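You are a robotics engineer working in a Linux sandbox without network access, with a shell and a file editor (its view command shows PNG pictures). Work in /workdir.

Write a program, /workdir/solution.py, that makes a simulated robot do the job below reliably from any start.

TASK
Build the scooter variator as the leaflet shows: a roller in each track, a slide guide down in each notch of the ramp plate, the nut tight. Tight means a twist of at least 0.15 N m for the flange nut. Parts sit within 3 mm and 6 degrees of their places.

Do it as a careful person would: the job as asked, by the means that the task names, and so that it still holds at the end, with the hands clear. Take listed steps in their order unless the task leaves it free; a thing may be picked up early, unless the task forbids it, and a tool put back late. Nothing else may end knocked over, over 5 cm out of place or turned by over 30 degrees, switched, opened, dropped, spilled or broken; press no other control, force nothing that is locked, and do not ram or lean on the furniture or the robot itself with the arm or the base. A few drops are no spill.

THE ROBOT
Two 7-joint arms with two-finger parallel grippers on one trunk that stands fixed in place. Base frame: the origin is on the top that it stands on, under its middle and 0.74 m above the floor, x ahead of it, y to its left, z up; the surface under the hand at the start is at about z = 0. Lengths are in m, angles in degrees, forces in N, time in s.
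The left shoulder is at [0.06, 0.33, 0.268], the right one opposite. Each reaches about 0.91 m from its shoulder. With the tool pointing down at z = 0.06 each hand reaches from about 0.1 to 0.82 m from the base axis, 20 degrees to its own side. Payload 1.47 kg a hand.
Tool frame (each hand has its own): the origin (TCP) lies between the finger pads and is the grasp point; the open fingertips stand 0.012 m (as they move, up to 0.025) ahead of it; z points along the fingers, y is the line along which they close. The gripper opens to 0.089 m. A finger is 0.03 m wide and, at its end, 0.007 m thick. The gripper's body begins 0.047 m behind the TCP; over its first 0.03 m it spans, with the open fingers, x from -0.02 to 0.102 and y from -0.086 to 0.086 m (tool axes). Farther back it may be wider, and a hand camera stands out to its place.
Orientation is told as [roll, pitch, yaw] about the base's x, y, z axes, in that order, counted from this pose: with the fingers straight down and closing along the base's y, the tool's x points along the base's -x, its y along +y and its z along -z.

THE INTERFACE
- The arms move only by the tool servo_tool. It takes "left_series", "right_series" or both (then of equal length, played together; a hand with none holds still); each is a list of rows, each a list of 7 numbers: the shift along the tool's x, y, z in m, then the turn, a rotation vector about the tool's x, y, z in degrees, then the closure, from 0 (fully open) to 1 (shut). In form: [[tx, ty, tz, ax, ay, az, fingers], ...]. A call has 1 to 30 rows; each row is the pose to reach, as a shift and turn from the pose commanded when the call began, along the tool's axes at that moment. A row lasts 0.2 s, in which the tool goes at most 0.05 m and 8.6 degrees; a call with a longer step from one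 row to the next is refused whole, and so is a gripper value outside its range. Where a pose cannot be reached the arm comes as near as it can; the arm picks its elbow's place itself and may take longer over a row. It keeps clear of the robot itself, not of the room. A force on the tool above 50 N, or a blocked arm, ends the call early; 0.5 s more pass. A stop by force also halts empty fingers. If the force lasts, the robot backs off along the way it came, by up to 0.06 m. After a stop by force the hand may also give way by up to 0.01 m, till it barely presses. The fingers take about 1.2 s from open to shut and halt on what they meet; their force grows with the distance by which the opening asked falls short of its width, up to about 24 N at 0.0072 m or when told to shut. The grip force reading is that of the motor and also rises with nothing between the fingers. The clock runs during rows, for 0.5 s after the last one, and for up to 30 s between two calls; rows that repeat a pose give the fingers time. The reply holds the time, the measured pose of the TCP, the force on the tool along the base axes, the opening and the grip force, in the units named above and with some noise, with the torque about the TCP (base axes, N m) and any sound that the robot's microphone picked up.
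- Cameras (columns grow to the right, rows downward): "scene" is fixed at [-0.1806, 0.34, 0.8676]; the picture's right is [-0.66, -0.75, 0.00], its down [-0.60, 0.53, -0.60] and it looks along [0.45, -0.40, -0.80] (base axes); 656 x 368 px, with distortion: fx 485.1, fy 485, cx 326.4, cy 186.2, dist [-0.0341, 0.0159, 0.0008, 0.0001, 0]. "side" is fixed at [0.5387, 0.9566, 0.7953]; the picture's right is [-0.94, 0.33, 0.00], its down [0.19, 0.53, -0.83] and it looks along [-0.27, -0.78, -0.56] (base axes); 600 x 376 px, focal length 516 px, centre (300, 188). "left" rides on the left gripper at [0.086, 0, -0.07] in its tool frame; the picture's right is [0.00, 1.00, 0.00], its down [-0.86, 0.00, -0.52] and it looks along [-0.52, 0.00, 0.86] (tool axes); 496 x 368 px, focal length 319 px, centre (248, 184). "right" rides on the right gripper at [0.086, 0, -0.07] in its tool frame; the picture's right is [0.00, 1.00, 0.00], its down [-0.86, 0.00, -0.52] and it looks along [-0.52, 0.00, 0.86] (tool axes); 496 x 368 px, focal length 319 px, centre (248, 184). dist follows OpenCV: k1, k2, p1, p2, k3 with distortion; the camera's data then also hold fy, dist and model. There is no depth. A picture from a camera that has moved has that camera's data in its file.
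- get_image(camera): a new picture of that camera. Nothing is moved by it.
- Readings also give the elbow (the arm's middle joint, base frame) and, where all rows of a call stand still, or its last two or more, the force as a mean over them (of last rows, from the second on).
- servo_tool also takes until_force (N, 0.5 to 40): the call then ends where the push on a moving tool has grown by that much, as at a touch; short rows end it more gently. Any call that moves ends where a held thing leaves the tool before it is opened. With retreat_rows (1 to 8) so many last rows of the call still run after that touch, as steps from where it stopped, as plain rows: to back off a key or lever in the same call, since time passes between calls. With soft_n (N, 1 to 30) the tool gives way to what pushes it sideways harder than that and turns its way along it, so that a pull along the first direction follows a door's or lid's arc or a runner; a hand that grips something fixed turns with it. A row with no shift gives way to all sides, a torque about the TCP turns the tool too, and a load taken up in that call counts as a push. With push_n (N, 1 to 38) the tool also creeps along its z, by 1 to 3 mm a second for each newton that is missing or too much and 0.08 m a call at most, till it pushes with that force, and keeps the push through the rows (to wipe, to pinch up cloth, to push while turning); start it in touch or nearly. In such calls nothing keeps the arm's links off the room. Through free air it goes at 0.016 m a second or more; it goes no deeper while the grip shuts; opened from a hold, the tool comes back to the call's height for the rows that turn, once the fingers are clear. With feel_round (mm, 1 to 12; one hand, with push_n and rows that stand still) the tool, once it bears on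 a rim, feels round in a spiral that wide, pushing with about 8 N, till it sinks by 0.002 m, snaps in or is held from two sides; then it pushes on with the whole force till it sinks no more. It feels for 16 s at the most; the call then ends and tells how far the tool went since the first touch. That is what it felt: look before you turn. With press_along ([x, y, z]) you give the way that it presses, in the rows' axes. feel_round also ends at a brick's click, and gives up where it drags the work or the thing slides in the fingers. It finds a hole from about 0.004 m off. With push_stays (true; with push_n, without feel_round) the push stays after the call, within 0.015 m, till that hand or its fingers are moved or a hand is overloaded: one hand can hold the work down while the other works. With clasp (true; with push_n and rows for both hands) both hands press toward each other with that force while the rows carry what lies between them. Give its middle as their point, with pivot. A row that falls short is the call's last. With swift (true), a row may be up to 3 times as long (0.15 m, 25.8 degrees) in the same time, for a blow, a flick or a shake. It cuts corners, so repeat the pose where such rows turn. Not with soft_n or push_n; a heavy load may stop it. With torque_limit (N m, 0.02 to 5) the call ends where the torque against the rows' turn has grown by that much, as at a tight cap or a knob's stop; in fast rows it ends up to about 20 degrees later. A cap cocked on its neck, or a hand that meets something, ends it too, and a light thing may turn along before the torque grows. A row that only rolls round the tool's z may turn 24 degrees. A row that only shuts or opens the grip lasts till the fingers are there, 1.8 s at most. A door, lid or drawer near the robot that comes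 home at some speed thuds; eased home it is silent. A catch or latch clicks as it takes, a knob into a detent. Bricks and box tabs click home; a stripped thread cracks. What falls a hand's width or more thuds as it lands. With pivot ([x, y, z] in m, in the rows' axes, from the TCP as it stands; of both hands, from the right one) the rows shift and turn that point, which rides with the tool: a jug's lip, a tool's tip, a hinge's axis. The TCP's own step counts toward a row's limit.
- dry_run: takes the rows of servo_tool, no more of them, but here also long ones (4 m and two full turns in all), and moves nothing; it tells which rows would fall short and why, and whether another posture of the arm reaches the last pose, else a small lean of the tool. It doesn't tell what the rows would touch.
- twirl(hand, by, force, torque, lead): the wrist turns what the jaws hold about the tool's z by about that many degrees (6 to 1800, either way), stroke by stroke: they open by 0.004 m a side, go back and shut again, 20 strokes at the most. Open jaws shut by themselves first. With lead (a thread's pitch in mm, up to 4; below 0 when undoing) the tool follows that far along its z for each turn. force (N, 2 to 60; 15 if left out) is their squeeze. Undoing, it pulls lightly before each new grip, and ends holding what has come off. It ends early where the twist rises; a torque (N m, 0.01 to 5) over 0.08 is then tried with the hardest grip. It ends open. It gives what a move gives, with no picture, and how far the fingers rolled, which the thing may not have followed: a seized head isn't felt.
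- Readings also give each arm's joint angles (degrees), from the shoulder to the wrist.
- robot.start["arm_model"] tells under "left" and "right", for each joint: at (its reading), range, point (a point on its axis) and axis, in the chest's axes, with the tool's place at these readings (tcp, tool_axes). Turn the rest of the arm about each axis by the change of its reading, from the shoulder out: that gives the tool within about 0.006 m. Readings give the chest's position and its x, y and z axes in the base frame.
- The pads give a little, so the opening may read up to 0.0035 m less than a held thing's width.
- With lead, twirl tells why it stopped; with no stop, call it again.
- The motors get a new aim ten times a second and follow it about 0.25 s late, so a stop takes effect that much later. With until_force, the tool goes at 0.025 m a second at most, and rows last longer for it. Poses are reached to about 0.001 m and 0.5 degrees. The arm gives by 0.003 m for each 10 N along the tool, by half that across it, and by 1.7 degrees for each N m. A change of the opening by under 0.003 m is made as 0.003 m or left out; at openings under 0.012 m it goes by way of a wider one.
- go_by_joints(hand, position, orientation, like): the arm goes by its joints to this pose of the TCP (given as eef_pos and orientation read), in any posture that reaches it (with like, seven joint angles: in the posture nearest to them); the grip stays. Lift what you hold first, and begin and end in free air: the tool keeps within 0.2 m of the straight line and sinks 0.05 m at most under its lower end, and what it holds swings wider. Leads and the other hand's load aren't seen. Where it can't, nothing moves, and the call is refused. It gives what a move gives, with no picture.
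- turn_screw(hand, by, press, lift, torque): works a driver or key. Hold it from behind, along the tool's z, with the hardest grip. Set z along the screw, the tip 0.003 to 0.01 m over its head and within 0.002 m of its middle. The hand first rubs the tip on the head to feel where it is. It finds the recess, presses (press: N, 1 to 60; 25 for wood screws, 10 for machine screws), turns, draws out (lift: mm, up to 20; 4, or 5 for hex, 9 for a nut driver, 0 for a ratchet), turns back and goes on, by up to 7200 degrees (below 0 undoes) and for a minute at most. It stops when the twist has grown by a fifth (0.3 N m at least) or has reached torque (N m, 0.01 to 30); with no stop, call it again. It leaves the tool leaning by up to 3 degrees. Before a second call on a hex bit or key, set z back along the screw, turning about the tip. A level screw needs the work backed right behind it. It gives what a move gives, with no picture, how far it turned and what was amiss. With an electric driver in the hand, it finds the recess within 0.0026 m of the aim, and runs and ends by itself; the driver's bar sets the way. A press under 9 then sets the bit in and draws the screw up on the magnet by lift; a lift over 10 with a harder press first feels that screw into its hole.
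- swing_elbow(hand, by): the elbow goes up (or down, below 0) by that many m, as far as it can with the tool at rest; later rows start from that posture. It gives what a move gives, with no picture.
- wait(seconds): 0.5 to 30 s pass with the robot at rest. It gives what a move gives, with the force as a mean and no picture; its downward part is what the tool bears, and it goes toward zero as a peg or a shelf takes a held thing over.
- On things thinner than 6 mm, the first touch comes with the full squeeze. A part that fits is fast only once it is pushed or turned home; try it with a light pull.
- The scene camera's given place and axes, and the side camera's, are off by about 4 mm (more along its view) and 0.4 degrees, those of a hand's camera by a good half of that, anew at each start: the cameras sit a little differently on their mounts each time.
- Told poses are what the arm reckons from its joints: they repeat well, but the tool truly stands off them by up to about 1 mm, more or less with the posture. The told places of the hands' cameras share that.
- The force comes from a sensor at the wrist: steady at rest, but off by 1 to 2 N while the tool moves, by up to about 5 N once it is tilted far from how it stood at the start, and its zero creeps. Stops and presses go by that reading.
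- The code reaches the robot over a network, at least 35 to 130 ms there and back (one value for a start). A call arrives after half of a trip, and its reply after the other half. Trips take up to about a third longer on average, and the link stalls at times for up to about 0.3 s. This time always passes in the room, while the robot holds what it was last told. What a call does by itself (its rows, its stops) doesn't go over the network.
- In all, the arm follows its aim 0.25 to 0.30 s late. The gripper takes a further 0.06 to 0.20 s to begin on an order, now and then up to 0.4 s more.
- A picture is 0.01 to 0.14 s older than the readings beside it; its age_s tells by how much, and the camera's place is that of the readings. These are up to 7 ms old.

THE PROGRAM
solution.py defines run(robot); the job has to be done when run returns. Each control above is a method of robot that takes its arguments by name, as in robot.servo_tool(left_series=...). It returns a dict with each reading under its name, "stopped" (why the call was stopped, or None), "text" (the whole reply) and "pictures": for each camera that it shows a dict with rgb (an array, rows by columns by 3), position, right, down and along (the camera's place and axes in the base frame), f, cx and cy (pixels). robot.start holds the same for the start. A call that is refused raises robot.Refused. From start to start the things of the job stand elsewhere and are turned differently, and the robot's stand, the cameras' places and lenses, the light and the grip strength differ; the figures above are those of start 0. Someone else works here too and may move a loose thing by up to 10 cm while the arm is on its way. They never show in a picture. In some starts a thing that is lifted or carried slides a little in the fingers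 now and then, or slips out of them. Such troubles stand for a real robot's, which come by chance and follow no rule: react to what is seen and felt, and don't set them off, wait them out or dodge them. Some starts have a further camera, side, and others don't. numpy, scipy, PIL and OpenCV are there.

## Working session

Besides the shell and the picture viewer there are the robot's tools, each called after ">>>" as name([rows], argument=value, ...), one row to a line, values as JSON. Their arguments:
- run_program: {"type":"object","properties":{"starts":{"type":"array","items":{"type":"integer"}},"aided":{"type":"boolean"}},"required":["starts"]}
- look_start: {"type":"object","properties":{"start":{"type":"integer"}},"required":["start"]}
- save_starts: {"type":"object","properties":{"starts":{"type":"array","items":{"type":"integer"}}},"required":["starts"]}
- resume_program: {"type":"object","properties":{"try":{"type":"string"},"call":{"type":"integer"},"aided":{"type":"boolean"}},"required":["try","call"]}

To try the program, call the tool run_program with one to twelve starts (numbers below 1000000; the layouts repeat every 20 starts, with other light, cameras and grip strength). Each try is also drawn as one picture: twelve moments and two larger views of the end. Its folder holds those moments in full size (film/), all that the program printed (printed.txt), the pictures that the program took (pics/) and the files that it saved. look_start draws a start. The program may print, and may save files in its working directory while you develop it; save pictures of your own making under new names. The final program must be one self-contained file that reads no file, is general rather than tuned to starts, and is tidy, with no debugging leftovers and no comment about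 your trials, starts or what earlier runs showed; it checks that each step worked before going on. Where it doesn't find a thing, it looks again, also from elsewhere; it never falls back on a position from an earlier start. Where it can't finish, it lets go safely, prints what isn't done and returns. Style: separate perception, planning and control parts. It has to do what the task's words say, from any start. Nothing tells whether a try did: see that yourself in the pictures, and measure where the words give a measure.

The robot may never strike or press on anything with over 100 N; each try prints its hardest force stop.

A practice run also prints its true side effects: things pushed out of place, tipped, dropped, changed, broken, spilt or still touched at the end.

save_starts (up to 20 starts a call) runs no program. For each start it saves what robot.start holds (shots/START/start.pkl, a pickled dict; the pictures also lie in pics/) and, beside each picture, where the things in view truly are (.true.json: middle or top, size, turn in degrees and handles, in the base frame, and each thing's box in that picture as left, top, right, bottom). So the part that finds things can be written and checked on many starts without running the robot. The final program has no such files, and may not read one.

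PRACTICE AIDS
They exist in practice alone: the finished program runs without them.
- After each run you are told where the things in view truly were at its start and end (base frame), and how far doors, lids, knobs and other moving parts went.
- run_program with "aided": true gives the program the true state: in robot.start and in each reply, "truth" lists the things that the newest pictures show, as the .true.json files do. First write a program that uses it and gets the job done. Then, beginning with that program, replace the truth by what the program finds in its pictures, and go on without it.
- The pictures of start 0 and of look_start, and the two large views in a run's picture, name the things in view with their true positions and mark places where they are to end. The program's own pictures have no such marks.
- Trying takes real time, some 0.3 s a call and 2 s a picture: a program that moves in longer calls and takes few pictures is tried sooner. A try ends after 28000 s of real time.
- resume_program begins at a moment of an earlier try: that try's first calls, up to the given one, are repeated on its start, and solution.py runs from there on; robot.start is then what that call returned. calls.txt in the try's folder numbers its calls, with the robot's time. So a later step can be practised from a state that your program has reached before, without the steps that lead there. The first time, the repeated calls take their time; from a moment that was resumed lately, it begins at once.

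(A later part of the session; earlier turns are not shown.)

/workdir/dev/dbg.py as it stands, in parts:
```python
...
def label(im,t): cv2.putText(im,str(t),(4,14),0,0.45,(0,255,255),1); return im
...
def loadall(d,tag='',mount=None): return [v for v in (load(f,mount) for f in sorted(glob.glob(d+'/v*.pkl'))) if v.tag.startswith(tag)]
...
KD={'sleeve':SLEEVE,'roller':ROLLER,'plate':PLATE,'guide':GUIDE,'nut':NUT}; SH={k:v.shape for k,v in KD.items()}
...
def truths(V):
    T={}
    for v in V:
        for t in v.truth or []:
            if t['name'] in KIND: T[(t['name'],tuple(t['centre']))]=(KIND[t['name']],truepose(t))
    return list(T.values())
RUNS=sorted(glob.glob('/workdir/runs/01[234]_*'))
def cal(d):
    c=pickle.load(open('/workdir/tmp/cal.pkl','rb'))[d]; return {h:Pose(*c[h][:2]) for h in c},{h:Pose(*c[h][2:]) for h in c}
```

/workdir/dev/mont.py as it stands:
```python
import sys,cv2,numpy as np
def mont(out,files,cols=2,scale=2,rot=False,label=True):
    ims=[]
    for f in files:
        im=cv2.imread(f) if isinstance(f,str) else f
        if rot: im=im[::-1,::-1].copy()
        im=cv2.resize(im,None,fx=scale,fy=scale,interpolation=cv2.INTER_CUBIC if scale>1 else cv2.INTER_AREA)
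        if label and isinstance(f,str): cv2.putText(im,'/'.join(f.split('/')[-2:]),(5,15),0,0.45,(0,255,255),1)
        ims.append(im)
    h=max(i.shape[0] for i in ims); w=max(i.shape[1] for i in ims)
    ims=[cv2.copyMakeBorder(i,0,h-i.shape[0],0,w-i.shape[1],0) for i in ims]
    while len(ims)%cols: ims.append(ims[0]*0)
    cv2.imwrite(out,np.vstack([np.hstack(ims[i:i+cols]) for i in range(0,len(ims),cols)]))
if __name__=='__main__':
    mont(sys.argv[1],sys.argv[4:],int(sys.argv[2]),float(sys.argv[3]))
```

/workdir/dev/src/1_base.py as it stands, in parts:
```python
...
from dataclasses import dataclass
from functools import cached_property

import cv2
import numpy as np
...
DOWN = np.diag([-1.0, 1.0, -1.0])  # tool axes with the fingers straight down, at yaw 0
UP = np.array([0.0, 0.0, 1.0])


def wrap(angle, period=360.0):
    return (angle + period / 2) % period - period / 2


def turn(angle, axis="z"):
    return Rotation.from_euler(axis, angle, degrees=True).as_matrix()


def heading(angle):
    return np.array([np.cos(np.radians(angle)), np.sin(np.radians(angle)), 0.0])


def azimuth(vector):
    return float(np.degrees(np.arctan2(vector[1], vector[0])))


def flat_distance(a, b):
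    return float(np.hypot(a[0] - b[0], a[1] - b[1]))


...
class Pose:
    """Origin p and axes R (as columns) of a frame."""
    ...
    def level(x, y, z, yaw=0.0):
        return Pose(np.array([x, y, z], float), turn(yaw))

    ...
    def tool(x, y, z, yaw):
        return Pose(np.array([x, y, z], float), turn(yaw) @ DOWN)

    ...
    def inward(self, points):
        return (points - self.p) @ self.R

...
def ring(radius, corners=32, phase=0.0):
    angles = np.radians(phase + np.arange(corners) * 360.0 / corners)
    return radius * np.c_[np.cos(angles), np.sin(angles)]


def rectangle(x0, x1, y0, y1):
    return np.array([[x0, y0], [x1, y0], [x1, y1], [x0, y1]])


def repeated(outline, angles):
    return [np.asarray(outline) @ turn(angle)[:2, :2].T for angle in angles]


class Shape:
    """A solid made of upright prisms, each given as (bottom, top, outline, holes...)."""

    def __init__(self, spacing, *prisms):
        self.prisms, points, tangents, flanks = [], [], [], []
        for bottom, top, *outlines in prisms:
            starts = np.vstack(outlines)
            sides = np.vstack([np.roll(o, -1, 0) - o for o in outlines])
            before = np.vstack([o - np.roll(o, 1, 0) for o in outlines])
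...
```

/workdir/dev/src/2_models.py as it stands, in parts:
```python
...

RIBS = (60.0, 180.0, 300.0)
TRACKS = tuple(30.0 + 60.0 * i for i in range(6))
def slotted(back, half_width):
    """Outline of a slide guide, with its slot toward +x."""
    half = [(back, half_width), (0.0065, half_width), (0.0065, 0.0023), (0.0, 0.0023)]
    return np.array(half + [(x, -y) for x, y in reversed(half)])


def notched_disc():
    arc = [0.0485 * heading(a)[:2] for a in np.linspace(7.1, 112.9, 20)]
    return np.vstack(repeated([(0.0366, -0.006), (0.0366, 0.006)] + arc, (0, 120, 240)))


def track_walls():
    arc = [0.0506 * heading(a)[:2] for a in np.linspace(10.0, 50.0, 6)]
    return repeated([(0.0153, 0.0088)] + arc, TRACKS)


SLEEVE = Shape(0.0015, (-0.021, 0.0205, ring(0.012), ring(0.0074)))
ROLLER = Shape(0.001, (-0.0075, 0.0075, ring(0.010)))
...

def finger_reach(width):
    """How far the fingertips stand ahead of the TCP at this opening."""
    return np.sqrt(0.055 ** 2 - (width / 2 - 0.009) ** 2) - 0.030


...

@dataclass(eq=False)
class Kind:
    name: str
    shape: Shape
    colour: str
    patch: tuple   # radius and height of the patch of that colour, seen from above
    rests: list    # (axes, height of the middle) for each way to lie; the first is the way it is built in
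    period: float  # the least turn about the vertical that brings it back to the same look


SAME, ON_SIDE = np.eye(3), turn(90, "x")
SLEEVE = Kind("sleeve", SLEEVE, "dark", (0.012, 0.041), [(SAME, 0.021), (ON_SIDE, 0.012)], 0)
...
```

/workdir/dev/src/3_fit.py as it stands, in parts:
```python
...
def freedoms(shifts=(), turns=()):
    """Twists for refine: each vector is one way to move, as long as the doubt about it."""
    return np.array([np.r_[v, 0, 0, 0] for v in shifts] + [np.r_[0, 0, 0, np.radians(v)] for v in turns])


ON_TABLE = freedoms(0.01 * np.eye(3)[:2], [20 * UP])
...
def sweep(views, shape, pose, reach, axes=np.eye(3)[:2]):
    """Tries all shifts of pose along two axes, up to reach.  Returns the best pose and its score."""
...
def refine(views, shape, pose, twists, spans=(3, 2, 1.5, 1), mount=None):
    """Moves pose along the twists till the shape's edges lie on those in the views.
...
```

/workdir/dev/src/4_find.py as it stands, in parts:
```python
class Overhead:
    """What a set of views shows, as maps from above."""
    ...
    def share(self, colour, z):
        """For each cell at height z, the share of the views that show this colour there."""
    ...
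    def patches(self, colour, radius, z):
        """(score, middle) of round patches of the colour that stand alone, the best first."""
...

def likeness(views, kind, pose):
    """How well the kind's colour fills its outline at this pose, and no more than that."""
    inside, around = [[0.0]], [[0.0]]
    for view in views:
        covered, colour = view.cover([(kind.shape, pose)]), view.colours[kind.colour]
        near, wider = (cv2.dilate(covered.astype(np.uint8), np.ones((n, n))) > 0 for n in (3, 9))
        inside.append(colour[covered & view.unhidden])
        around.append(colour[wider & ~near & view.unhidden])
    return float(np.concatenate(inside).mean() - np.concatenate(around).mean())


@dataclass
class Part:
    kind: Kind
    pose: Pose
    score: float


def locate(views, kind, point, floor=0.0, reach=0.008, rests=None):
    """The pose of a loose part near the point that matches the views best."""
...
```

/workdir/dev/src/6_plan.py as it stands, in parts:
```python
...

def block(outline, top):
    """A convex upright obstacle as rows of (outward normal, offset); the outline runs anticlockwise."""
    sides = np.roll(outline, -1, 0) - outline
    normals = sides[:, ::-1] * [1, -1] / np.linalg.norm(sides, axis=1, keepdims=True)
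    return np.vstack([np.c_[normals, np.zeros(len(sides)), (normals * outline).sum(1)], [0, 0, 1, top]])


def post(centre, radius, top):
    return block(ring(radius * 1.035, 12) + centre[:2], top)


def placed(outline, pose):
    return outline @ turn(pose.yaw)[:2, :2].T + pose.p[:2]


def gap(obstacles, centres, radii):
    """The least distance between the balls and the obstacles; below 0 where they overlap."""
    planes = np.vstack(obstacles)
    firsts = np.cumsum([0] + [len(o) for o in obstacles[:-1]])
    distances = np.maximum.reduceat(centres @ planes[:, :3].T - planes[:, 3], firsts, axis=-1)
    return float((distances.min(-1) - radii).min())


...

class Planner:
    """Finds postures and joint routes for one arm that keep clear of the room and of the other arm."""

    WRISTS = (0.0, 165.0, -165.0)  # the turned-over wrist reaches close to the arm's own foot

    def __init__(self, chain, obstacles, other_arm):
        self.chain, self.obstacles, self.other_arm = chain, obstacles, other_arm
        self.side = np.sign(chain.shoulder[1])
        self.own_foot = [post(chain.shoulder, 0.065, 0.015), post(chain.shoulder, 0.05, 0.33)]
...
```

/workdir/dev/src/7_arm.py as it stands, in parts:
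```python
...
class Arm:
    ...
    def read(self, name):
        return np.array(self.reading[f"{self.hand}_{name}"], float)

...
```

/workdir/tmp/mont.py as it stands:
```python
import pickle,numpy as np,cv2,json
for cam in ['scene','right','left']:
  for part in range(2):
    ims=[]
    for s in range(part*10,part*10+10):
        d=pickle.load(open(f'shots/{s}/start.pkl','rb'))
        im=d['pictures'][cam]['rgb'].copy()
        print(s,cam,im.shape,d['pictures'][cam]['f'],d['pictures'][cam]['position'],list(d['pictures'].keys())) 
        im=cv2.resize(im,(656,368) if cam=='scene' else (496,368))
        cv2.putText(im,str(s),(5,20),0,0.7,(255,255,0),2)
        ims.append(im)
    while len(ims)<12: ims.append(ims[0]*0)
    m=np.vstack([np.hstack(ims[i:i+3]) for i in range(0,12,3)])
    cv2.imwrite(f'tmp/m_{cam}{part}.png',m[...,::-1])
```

View /workdir/tmp/a.png

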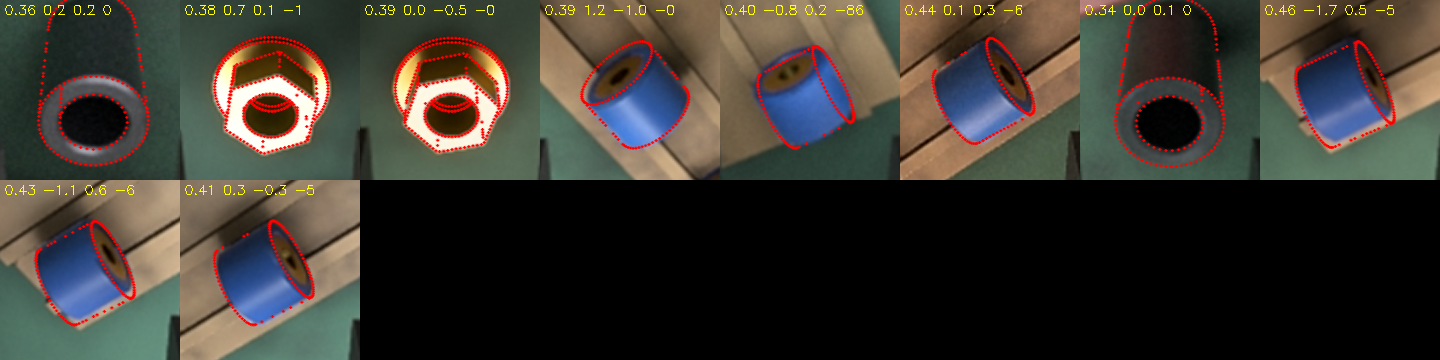

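```bash
cd /workdir && cat > tmp/t2.py <<'E'
exec(open('dev/dbg.py').read())
D=[]
for d in RUNS:
    P,M=cal(d)
    for v in loadall(d,'hover roller',M):
        tr=min([p for kk,p in truths([v]) if kk=='roller'],key=lambda p:flat_distance(p.p,v.tool.p)); D.append((v,tr))
def ev(sh):
    r=[refine([v],sh,tr,ON_TABLE) for v,tr in D]
    return np.mean([x[1] for x in r]).round(3),np.mean([v.tool.R.T@(x[0].p-tr.p)*1e3 for x,(v,tr) in zip(r,D)],0).round(2),np.std([wrap(azimuth(x[0].R[:,0])-azimuth(tr.R[:,0]),180) for x,(v,tr) in zip(r,D)]).round(2)
for R in (0.0093,0.0096,0.0099):
    for L in (0.007,0.0073,0.0076): print(R,L,ev(Shape(0.001,(-L,L,ring(R)))))
for c in (0.006,0.0065,0.007,0.0075,0.008): print(c,ev(Shape(0.001,(-0.0073,0.0073,ring(0.0096)),(-0.0074,0.0074,ring(c)))))
E
python3 tmp/t2.py
```

```text
0.0093 0.007 (np.float64(0.557), array([-0.05, -0.02,  0.  ]), np.float64(2.24))
0.0093 0.0073 (np.float64(0.671), array([-0.02, -0.06,  0.  ]), np.float64(1.53))
0.0093 0.0076 (np.float64(0.655), array([-0.1 , -0.05,  0.  ]), np.float64(2.01))
0.0096 0.007 (np.float64(0.641), array([-0.18,  0.01,  0.  ]), np.float64(2.17))
0.0096 0.0073 (np.float64(0.693), array([-0.16, -0.03,  0.  ]), np.float64(1.79))
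0.0096 0.0076 (np.float64(0.599), array([-0.19, -0.04, -0.  ]), np.float64(2.18))
0.0099 0.007 (np.float64(0.671), array([-0.22, -0.03,  0.  ]), np.float64(1.78))
0.0099 0.0073 (np.float64(0.648), array([-0.23, -0.05, -0.  ]), np.float64(2.08))
0.0099 0.0076 (np.float64(0.546), array([-0.08, -0.08, -0.  ]), np.float64(2.18))
0.006 (np.float64(0.652), array([-0.21, -0.03,  0.  ]), np.float64(1.95))
0.0065 (np.float64(0.667), array([-0.25, -0.03,  0.  ]), np.float64(1.69))
0.007 (np.float64(0.669), array([-0.2 , -0.05,  0.  ]), np.float64(1.33))
0.0075 (np.float64(0.655), array([-0.15, -0.05,  0.  ]), np.float64(1.54))
0.008 (np.float64(0.633), array([-0.06, -0.03,  0.  ]), np.float64(1.81))
```

```bash
cd /workdir && python3 - <<'E'
s=open('dev/src/2_models.py').read()
a=s.index("SLEEVE = Shape("); b=s.index("def finger_reach"); c=s.index("@dataclass(eq=False)")
s=s[:a]+'''BASE = Shape(0.003, (0.0, 0.008, rectangle(-0.074, 0.074, -0.074, 0.074)))
RIB_SET = Shape(0.001, (0.044, 0.059, *repeated(rectangle(0.043, 0.051, -0.0013, 0.0013), RIBS)))
PULLEY = Shape(0.003,
               (0.0, 0.008, rectangle(-0.074, 0.074, -0.074, 0.074)),
               (0.026, 0.030, ring(0.0624, 64)),
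               (0.030, 0.056, ring(0.0538, 64), ring(0.0506, 64)),
               (0.030, 0.044, *track_walls()),
               (0.030, 0.042, ring(0.0175), ring(0.0133)),
               (0.044, 0.059, *repeated(rectangle(0.043, 0.051, -0.0013, 0.0013), RIBS)),
               (0.030, 0.077, ring(0.0055, 16)))


@dataclass(eq=False)
class Kind:
    name: str
    shape: Shape
    colour: str
    patch: tuple    # radius and height of the patch of that colour, seen from above
    rests: list     # (axes, height of the middle) for each way to lie; the first is the way it is built in
    period: float   # the least turn about the vertical that gives the same look; 0 for any turn
    width: float    # between the fingers
    grip: float     # height of the fingertips over the middle, when held
    seats: list     # its places, in the pulley's frame


SAME, ON_SIDE = np.eye(3), turn(90, "x")

SLEEVE = Kind("sleeve", Shape(0.0015, (-0.021, 0.0205, ring(0.012), ring(0.0074))),
              "dark", (0.012, 0.041), [(SAME, 0.021), (ON_SIDE, 0.012)], 0, 0.024, 0.011,
              [Pose.level(0, 0, 0.029)])
ROLLER = Kind("roller", Shape(0.001, (-0.0073, 0.0073, ring(0.0096)), (-0.0074, 0.0074, ring(0.007))),
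              "blue", (0.007, 0.02), [(ON_SIDE, 0.010), (SAME, 0.0075)], 180, 0.015, 0.002,
              [Pose(0.0277 * heading(a) + 0.040 * UP, turn(a) @ ON_SIDE) for a in TRACKS])
PLATE = Kind("ramp plate", Shape(0.002, (-0.007, -0.004, notched_disc()), (-0.004, 0.007, ring(0.014), ring(0.0073, 24))),
             "grey", (0.046, 0.003), [(SAME, 0.007)], 120, 0.028, -0.002,
             [Pose.level(0, 0, 0.057, RIBS[0])])
GUIDE = Kind("slide guide", Shape(0.001, (-0.0085, 0.0, slotted(-0.0043, 0.0057)), (0.0, 0.0085, slotted(-0.0065, 0.008))),
             "cream", (0.007, 0.015), [(SAME, 0.0085)], 360, 0.016, 0.002,
             [Pose(0.0418 * heading(a) + 0.053 * UP, turn(a)) for a in RIBS])
NUT = Kind("flange nut", Shape(0.001, (-0.006, -0.004, ring(0.0134), ring(0.006, 24)),
                               (-0.004, 0.006, ring(0.01097, 6, 30.0), ring(0.006, 24))),
           "brass", (0.012, 0.006), [(SAME, 0.006)], 60, 0.019, -0.0015,
           [Pose.level(0, 0, 0.070)])
KINDS = (SLEEVE, ROLLER, PLATE, GUIDE, NUT)


'''+s[b:c].rstrip()+"\n"
open('dev/src/2_models.py','w').write(s)

s=open('dev/src/6_plan.py').read()
a=s.index("def block("); b=s.index("class Planner")
geo=s[a:b]; s=s[:a]+s[b:]
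open('dev/src/6_plan.py','w').write(s)
geo=geo[:geo.index("MAST =")]
s=open('dev/src/1_base.py').read()
s=s.replace("class Shape:",geo+"class Shape:")
open('dev/src/1_base.py','w').write(s)
E
cat > dev/src/5_bench.py <<'E'


def find_pulley(views):
    """The pulley's pose, by its red base; which side of the base is which stays open."""
    above = Overhead(views, (0.1, 0.65), (-0.5, 0.5))
    red = cv2.blur(np.minimum(3 * above.share("red", 0.008), 1), (74, 74))
    x, y = above.points(np.array([np.unravel_index(red.argmax(), red.shape)]))[0]
    pose = max((sweep(views, BASE, Pose.level(x, y, 0, yaw), 0.012) for yaw in range(-45, 45, 3)), key=second)[0]
    return max((refine(views, PULLEY, pose @ Pose.level(0, 0, 0, yaw), ON_TABLE)[:2] for yaw in (0, 90)), key=second)


def face_ribs(views, pulley):
    """Of the pulley's pose and the one turned half round, that whose ribs show in the views."""
    poses = [pulley @ Pose.level(0, 0, 0, yaw) for yaw in (0, 180)]
    return max(poses, key=lambda pose: refine(views, RIB_SET, pose, freedoms([0.0002 * UP]), (1,))[1])


class Bench:
    """What is known of the table: the pulley, the loose parts, the built-in ones and what is in the way."""

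    MAST = [post(np.zeros(2), 0.055, 0.08), block(rectangle(-0.09, 0.075, -0.03, 0.03), 0.125),
            block(rectangle(-0.2, 0.015, -0.02, 0.02), 1.0)]

    def __init__(self, feet):
        self.feet = [post(foot, 0.065, 0.015) for foot in feet]
        self.fixed, self.board, self.pulley = list(self.MAST), None, None
        self.loose, self.built, self.mistaken = [], {}, []

    def obstacles(self):
        found = self.fixed + self.feet
        found += [post(part.pose.p, *part.bounds()) for part in self.loose]
        if self.board is not None:
            found.append(block(self.board, 0.010))
        if self.pulley:
            found.append(block(placed(rectangle(-0.074, 0.074, -0.074, 0.074), self.pulley), 0.010))
            found += [post(self.pulley.p, *size) for size in ((0.0625, 0.031), (0.054, 0.062), (0.014, 0.077))]
        return found

    def assembly(self, pulley):
        """The pulley and what is built into it, as shapes with poses."""
        return [(PULLEY, pulley)] + [(kind.shape, pulley @ pose) for (kind, _), pose in self.built.items()]

    def open_seats(self, kind):
        return [i for i in range(len(kind.seats)) if (kind, i) not in self.built]

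    def floor(self, kind, point):
        """Height of what a part at this point rests on."""
        if self.board is not None and gap([block(self.board, 1.0)], point * [1, 1, 0], 0.0) < 0:
            return 0.006 if kind is ROLLER else 0.009
        return 0.008 * (np.abs(self.pulley.inward(point)[:2]).max() < 0.074)

    def update(self, views):
        """Takes stock anew from views that cover the table."""
        above = Overhead(views, (0.0, 0.9), (-0.8, 0.8), 0.004)
        bare = largest(ndimage.binary_opening(above.share("table", 0.0) > 0.2, np.ones((3, 3))))
        self.fixed = self.MAST + self._walls(above, bare)
        wood = largest(ndimage.binary_opening(above.share("wood", 0.009) * (self._room(above) > 0) > 0.3, np.ones((2, 2))))
        self.board = None
        if wood.sum() * above.step ** 2 > 0.004:
            self.board = hull(cv2.boxPoints(cv2.minAreaRect(above.points(np.argwhere(wood)).astype(np.float32))))
        self.loose = []
        for kind in (PLATE, ROLLER, NUT, SLEEVE, GUIDE):
            found = self.search(views, kind, (0.05, 0.7), (-0.6, 0.55))
            self.loose += found[:len(self.open_seats(kind))]
        labels, count = ndimage.label(~bare & (self._room(above, self.obstacles()) > 0.02) & (above.xs > 0.15)[:, None])
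        for cells in (np.argwhere(labels == i + 1) for i in range(count)):
            if len(cells) * above.step ** 2 > 0.001:
                self.fixed.append(block(hull(above.points(cells)), 0.08))

    def search(self, views, kind, x_range, y_range):
        """Parts of this kind in the area that aren't known yet, the likeliest first."""
        found = []
        for strength, point in Overhead(views, x_range, y_range).patches(kind.colour, *kind.patch):
            taken = [post(part.pose.p, part.bounds()[0], 1.0) for part in self.loose]
            taken += [post(place, 0.015, 1.0) for other, place in self.mistaken if other is kind]
            if gap(self.fixed + self.feet + taken + [post(self.pulley.p, 0.06, 1.0)], point * [1, 1, 0], 0.002) > 0:
                part = locate(views, kind, point, self.floor(kind, point), 0.005)
                found.append((part, strength * part.score))
        return [part for part, merit in sorted(found, key=second, reverse=True) if merit > 0.05]

    def _room(self, above, obstacles=None):
        """Map of the distance from each cell of the table to the nearest obstacle."""
        cells = np.stack(np.meshgrid(above.xs, above.ys, [0.0], indexing="ij"), -1)[:, :, 0]
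        return np.array([distances(obstacles or self.fixed, row) for row in cells])

    @staticmethod
    def _walls(above, bare):
        """The walls round the table, and the leaflets, which lean back from where the bare top ends."""
        xs, ys = above.xs[bare.sum(1) > 10], above.ys[bare.sum(0) > 10]
        found = [np.array([[-1.0, 0, 0, -xs[-1]]]), np.array([[0, 1.0, 0, ys[0]]]), np.array([[0, -1.0, 0, -ys[-1]]])]
        fronts = np.where(bare, above.xs[:, None], 0).max(0)
        nx, _, nz = turn(-LEAFLET_SLOPE, "y") @ UP
        for y in np.arange(ys[0] + 0.02, ys[-1] - 0.02, 0.02):
            front = np.median(fronts[abs(above.ys - y) < 0.011])
            if front < xs[-1] - 0.03:
                found.append(np.array([[nx, 0, nz, nx * front], [0, 0, 1, LEAFLET_TOP],
                                       [0, 1, 0, y + 0.025], [0, -1, 0, 0.025 - y]]))
        return found
E
python3 - <<'E'
s=open('/workdir/dev/src/1_base.py').read()
a=s.index("def gap("); b=s.index("class Shape:")
s=s[:a]+'''def hull(points):
    return cv2.convexHull(np.asarray(points, np.float32))[:, 0].astype(float)


def distances(obstacles, points):
    """Distance from each point to the nearest of the obstacles; below 0 inside one."""
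    planes = np.vstack(obstacles)
    firsts = np.cumsum([0] + [len(o) for o in obstacles[:-1]])
    return np.maximum.reduceat(points @ planes[:, :3].T - planes[:, 3], firsts, axis=-1).min(-1)


def gap(obstacles, centres, radii):
    """The least distance between the balls and the obstacles; below 0 where they overlap."""
    return float(np.min(distances(obstacles, centres) - radii))


'''+s[b:]
s=s.replace("def wrap(","second = itemgetter(1)\n\n\ndef wrap(",1).replace("UP = np.array([0.0, 0.0, 1.0])\n\n\n","UP = np.array([0.0, 0.0, 1.0])\n").replace("from functools import cached_property\n","from functools import cached_property\nfrom operator import itemgetter\n")
open('/workdir/dev/src/1_base.py','w').write(s)
s=open('/workdir/dev/src/2_models.py').read()
s=s.replace("RIBS = (","LEAFLET_SLOPE, LEAFLET_TOP = 54.0, 0.27\nRIBS = (")
open('/workdir/dev/src/2_models.py','w').write(s)
s=open('/workdir/dev/src/4_find.py').read()
s=s.replace('''@dataclass
class Part:
    kind: Kind
    pose: Pose
    score: float
''','''@dataclass(eq=False)
class Part:
    kind: Kind
    pose: Pose
    score: float

    def bounds(self):
        """Radius and top of an upright cylinder round it."""
        points = self.kind.shape.points @ self.pose.R.T
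        return np.hypot(*points.T[:2]).max(), self.pose.p[2] + points[:, 2].max()
''')
s=s.replace('''def likeness(''','''def largest(mask):
    labels, _ = ndimage.label(mask)
    return mask & (labels == np.bincount(labels[mask], minlength=1).argmax())


def likeness(''')
open('/workdir/dev/src/4_find.py','w').write(s)
E
cat > tmp/t.py <<'E'
exec(open('dev/dbg.py').read())
ims=[]
for d in RUNS:
    P,M=cal(d); t0=time.time(); A=loadall(d,'survey',M); V=[v for v in A if v.hand!='scene']; T=truths(A)
    p,s=find_pulley([v for v in loadall(d,'survey') if v.hand!='scene']); C=[v for v in loadall(d,'calib',M) if v.hand=='left']
    rs=[refine(C,RIB_SET,P['left']@Pose.level(0,0,0,y),freedoms([0.0002*UP]),(1,))[1] for y in (0,180)]
    out=f'{d[-7:]} {flat_distance(p.p,P["left"].p)*1e3:.1f} {wrap(p.yaw):.1f} s{s:.2f} ribs {rs[0]:.2f} {rs[1]:.2f}'
    B=Bench([np.array([0.06,0.33]),np.array([0.06,-0.33])]); B.pulley=P['left']
    for v in V: v.blocks+=B.assembly(B.pulley)
    B.update(V)
    for k,K in KD.items():
        F=[q for q in B.loose if q.kind is K]; out+=f' |{k[:2]}{len(F)}'
        E=[min([(flat_distance(q.pose.p,t.p)*1e3,abs(wrap(azimuth(q.pose.R[:,0])-azimuth(t.R[:,0]),K.period or 1))) for kk,t in T if kk==k]) for q in F]
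        if F: out+=f' {min(q.score for q in F):.2f} e{max(e[0] for e in E):.0f} y{max(e[1] for e in E):.0f}'
    print(out,f'{time.time()-t0:.1f}s')
    O=Overhead(V,(0,0.9),(-0.8,0.8),0.004); im=np.dstack([O.share('table',0)*160,O.share('table',0)*160,(B._room(O,B.obstacles())<0)*255]).astype(np.uint8)[::-1,::-1]; ims.append(label(im.copy(),d[-7:]))
mont('tmp/a.png',ims,4,1)
E
python3 tmp/t.py
```

```text
_start1 2.0 -0.3 s0.43 ribs 0.38 0.11 |sl1 0.38 e2 y0 |ro6 0.35 e2 y85 |pl1 0.33 e2 y1 |gu3 0.41 e2 y178 |nu1 0.45 e1 y3 5.5s
_start4 2.0 0.0 s0.44 ribs 0.35 0.06 |sl1 0.37 e1 y0 |ro6 0.30 e3 y79 |pl1 0.41 e2 y1 |gu3 0.37 e1 y7 |nu1 0.46 e1 y2 5.6s
start10 1.1 -0.2 s0.40 ribs 0.35 0.09 |sl1 0.48 e0 y0 |ro6 0.35 e4 y15 |pl1 0.63 e2 y1 |gu3 0.45 e2 y6 |nu1 0.38 e1 y1 5.4s
start11 3.2 -0.1 s0.32 ribs 0.41 0.08 |sl1 0.37 e2 y0 |ro6 0.39 e2 y5 |pl1 0.35 e1 y1 |gu3 0.40 e3 y3 |nu1 0.33 e1 y2 5.4s
_start2 1.3 0.0 s0.44 ribs 0.39 0.09 |sl1 0.42 e1 y0 |ro6 0.35 e3 y3 |pl1 0.41 e1 y0 |gu1 0.40 e2 y7 |nu1 0.44 e1 y4 4.7s
_start3 1.6 0.1 s0.57 ribs 0.34 0.06 |sl1 0.48 e1 y0 |ro6 0.32 e3 y2 |pl1 0.50 e1 y0 |gu2 0.37 e3 y5 |nu1 0.33 e2 y13 5.9s
_start5 1.9 -0.1 s0.57 ribs 0.32 0.07 |sl1 0.48 e2 y0 |ro6 0.30 e4 y78 |pl1 0.46 e3 y0 |gu3 0.38 e3 y13 |nu1 0.28 e7 y8 6.1s
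_start6 3.1 -0.2 s0.53 ribs 0.39 0.09 |sl1 0.58 e3 y0 |ro6 0.46 e2 y3 |pl1 0.56 e0 y1 |gu3 0.48 e4 y5 |nu1 0.55 e0 y0 6.0s
_start7 4.4 -0.3 s0.49 ribs 0.34 0.05 |sl1 0.37 e2 y0 |ro6 0.29 e4 y11 |pl1 0.44 e2 y0 |gu3 0.37 e3 y7 |nu1 0.38 e5 y3 6.5s
_start8 3.6 0.1 s0.52 ribs 0.42 0.10 |sl1 0.43 e1 y0 |ro6 0.43 e2 y3 |pl1 0.57 e1 y1 |gu3 0.46 e3 y4 |nu1 0.48 e0 y1 5.9s
_start9 0.5 0.3 s0.57 ribs 0.40 0.08 |sl1 0.53 e1 y0 |ro6 0.39 e3 y89 |pl1 0.61 e1 y0 |gu3 0.42 e3 y4 |nu1 0.43 e1 y7 5.5s
start13 0.9 -0.1 s0.48 ribs 0.39 0.08 |sl1 0.50 e1 y0 |ro6 0.44 e3 y2 |pl1 0.53 e0 y0 |gu3 0.45 e3 y2 |nu1 0.51 e2 y5 6.0s
start16 2.1 -0.2 s0.57 ribs 0.41 0.08 |sl1 0.14 e427 y0 |ro6 0.32 e4 y71 |pl1 0.44 e2 y0 |gu3 0.38 e2 y4 |nu1 0.39 e3 y1 5.8s
start18 1.2 0.0 s0.46 ribs 0.40 0.09 |sl1 0.52 e1 y0 |ro6 0.37 e3 y88 |pl1 0.49 e2 y0 |gu3 0.41 e2 y6 |nu1 0.57 e2 y1 6.2s
start19 3.3 0.0 s0.48 ribs 0.36 0.06 |sl1 0.64 e10 y0 |ro6 0.28 e7 y88 |pl1 0.47 e1 y1 |gu3 0.47 e2 y0 |nu1 0.57 e1 y0 6.8s
```

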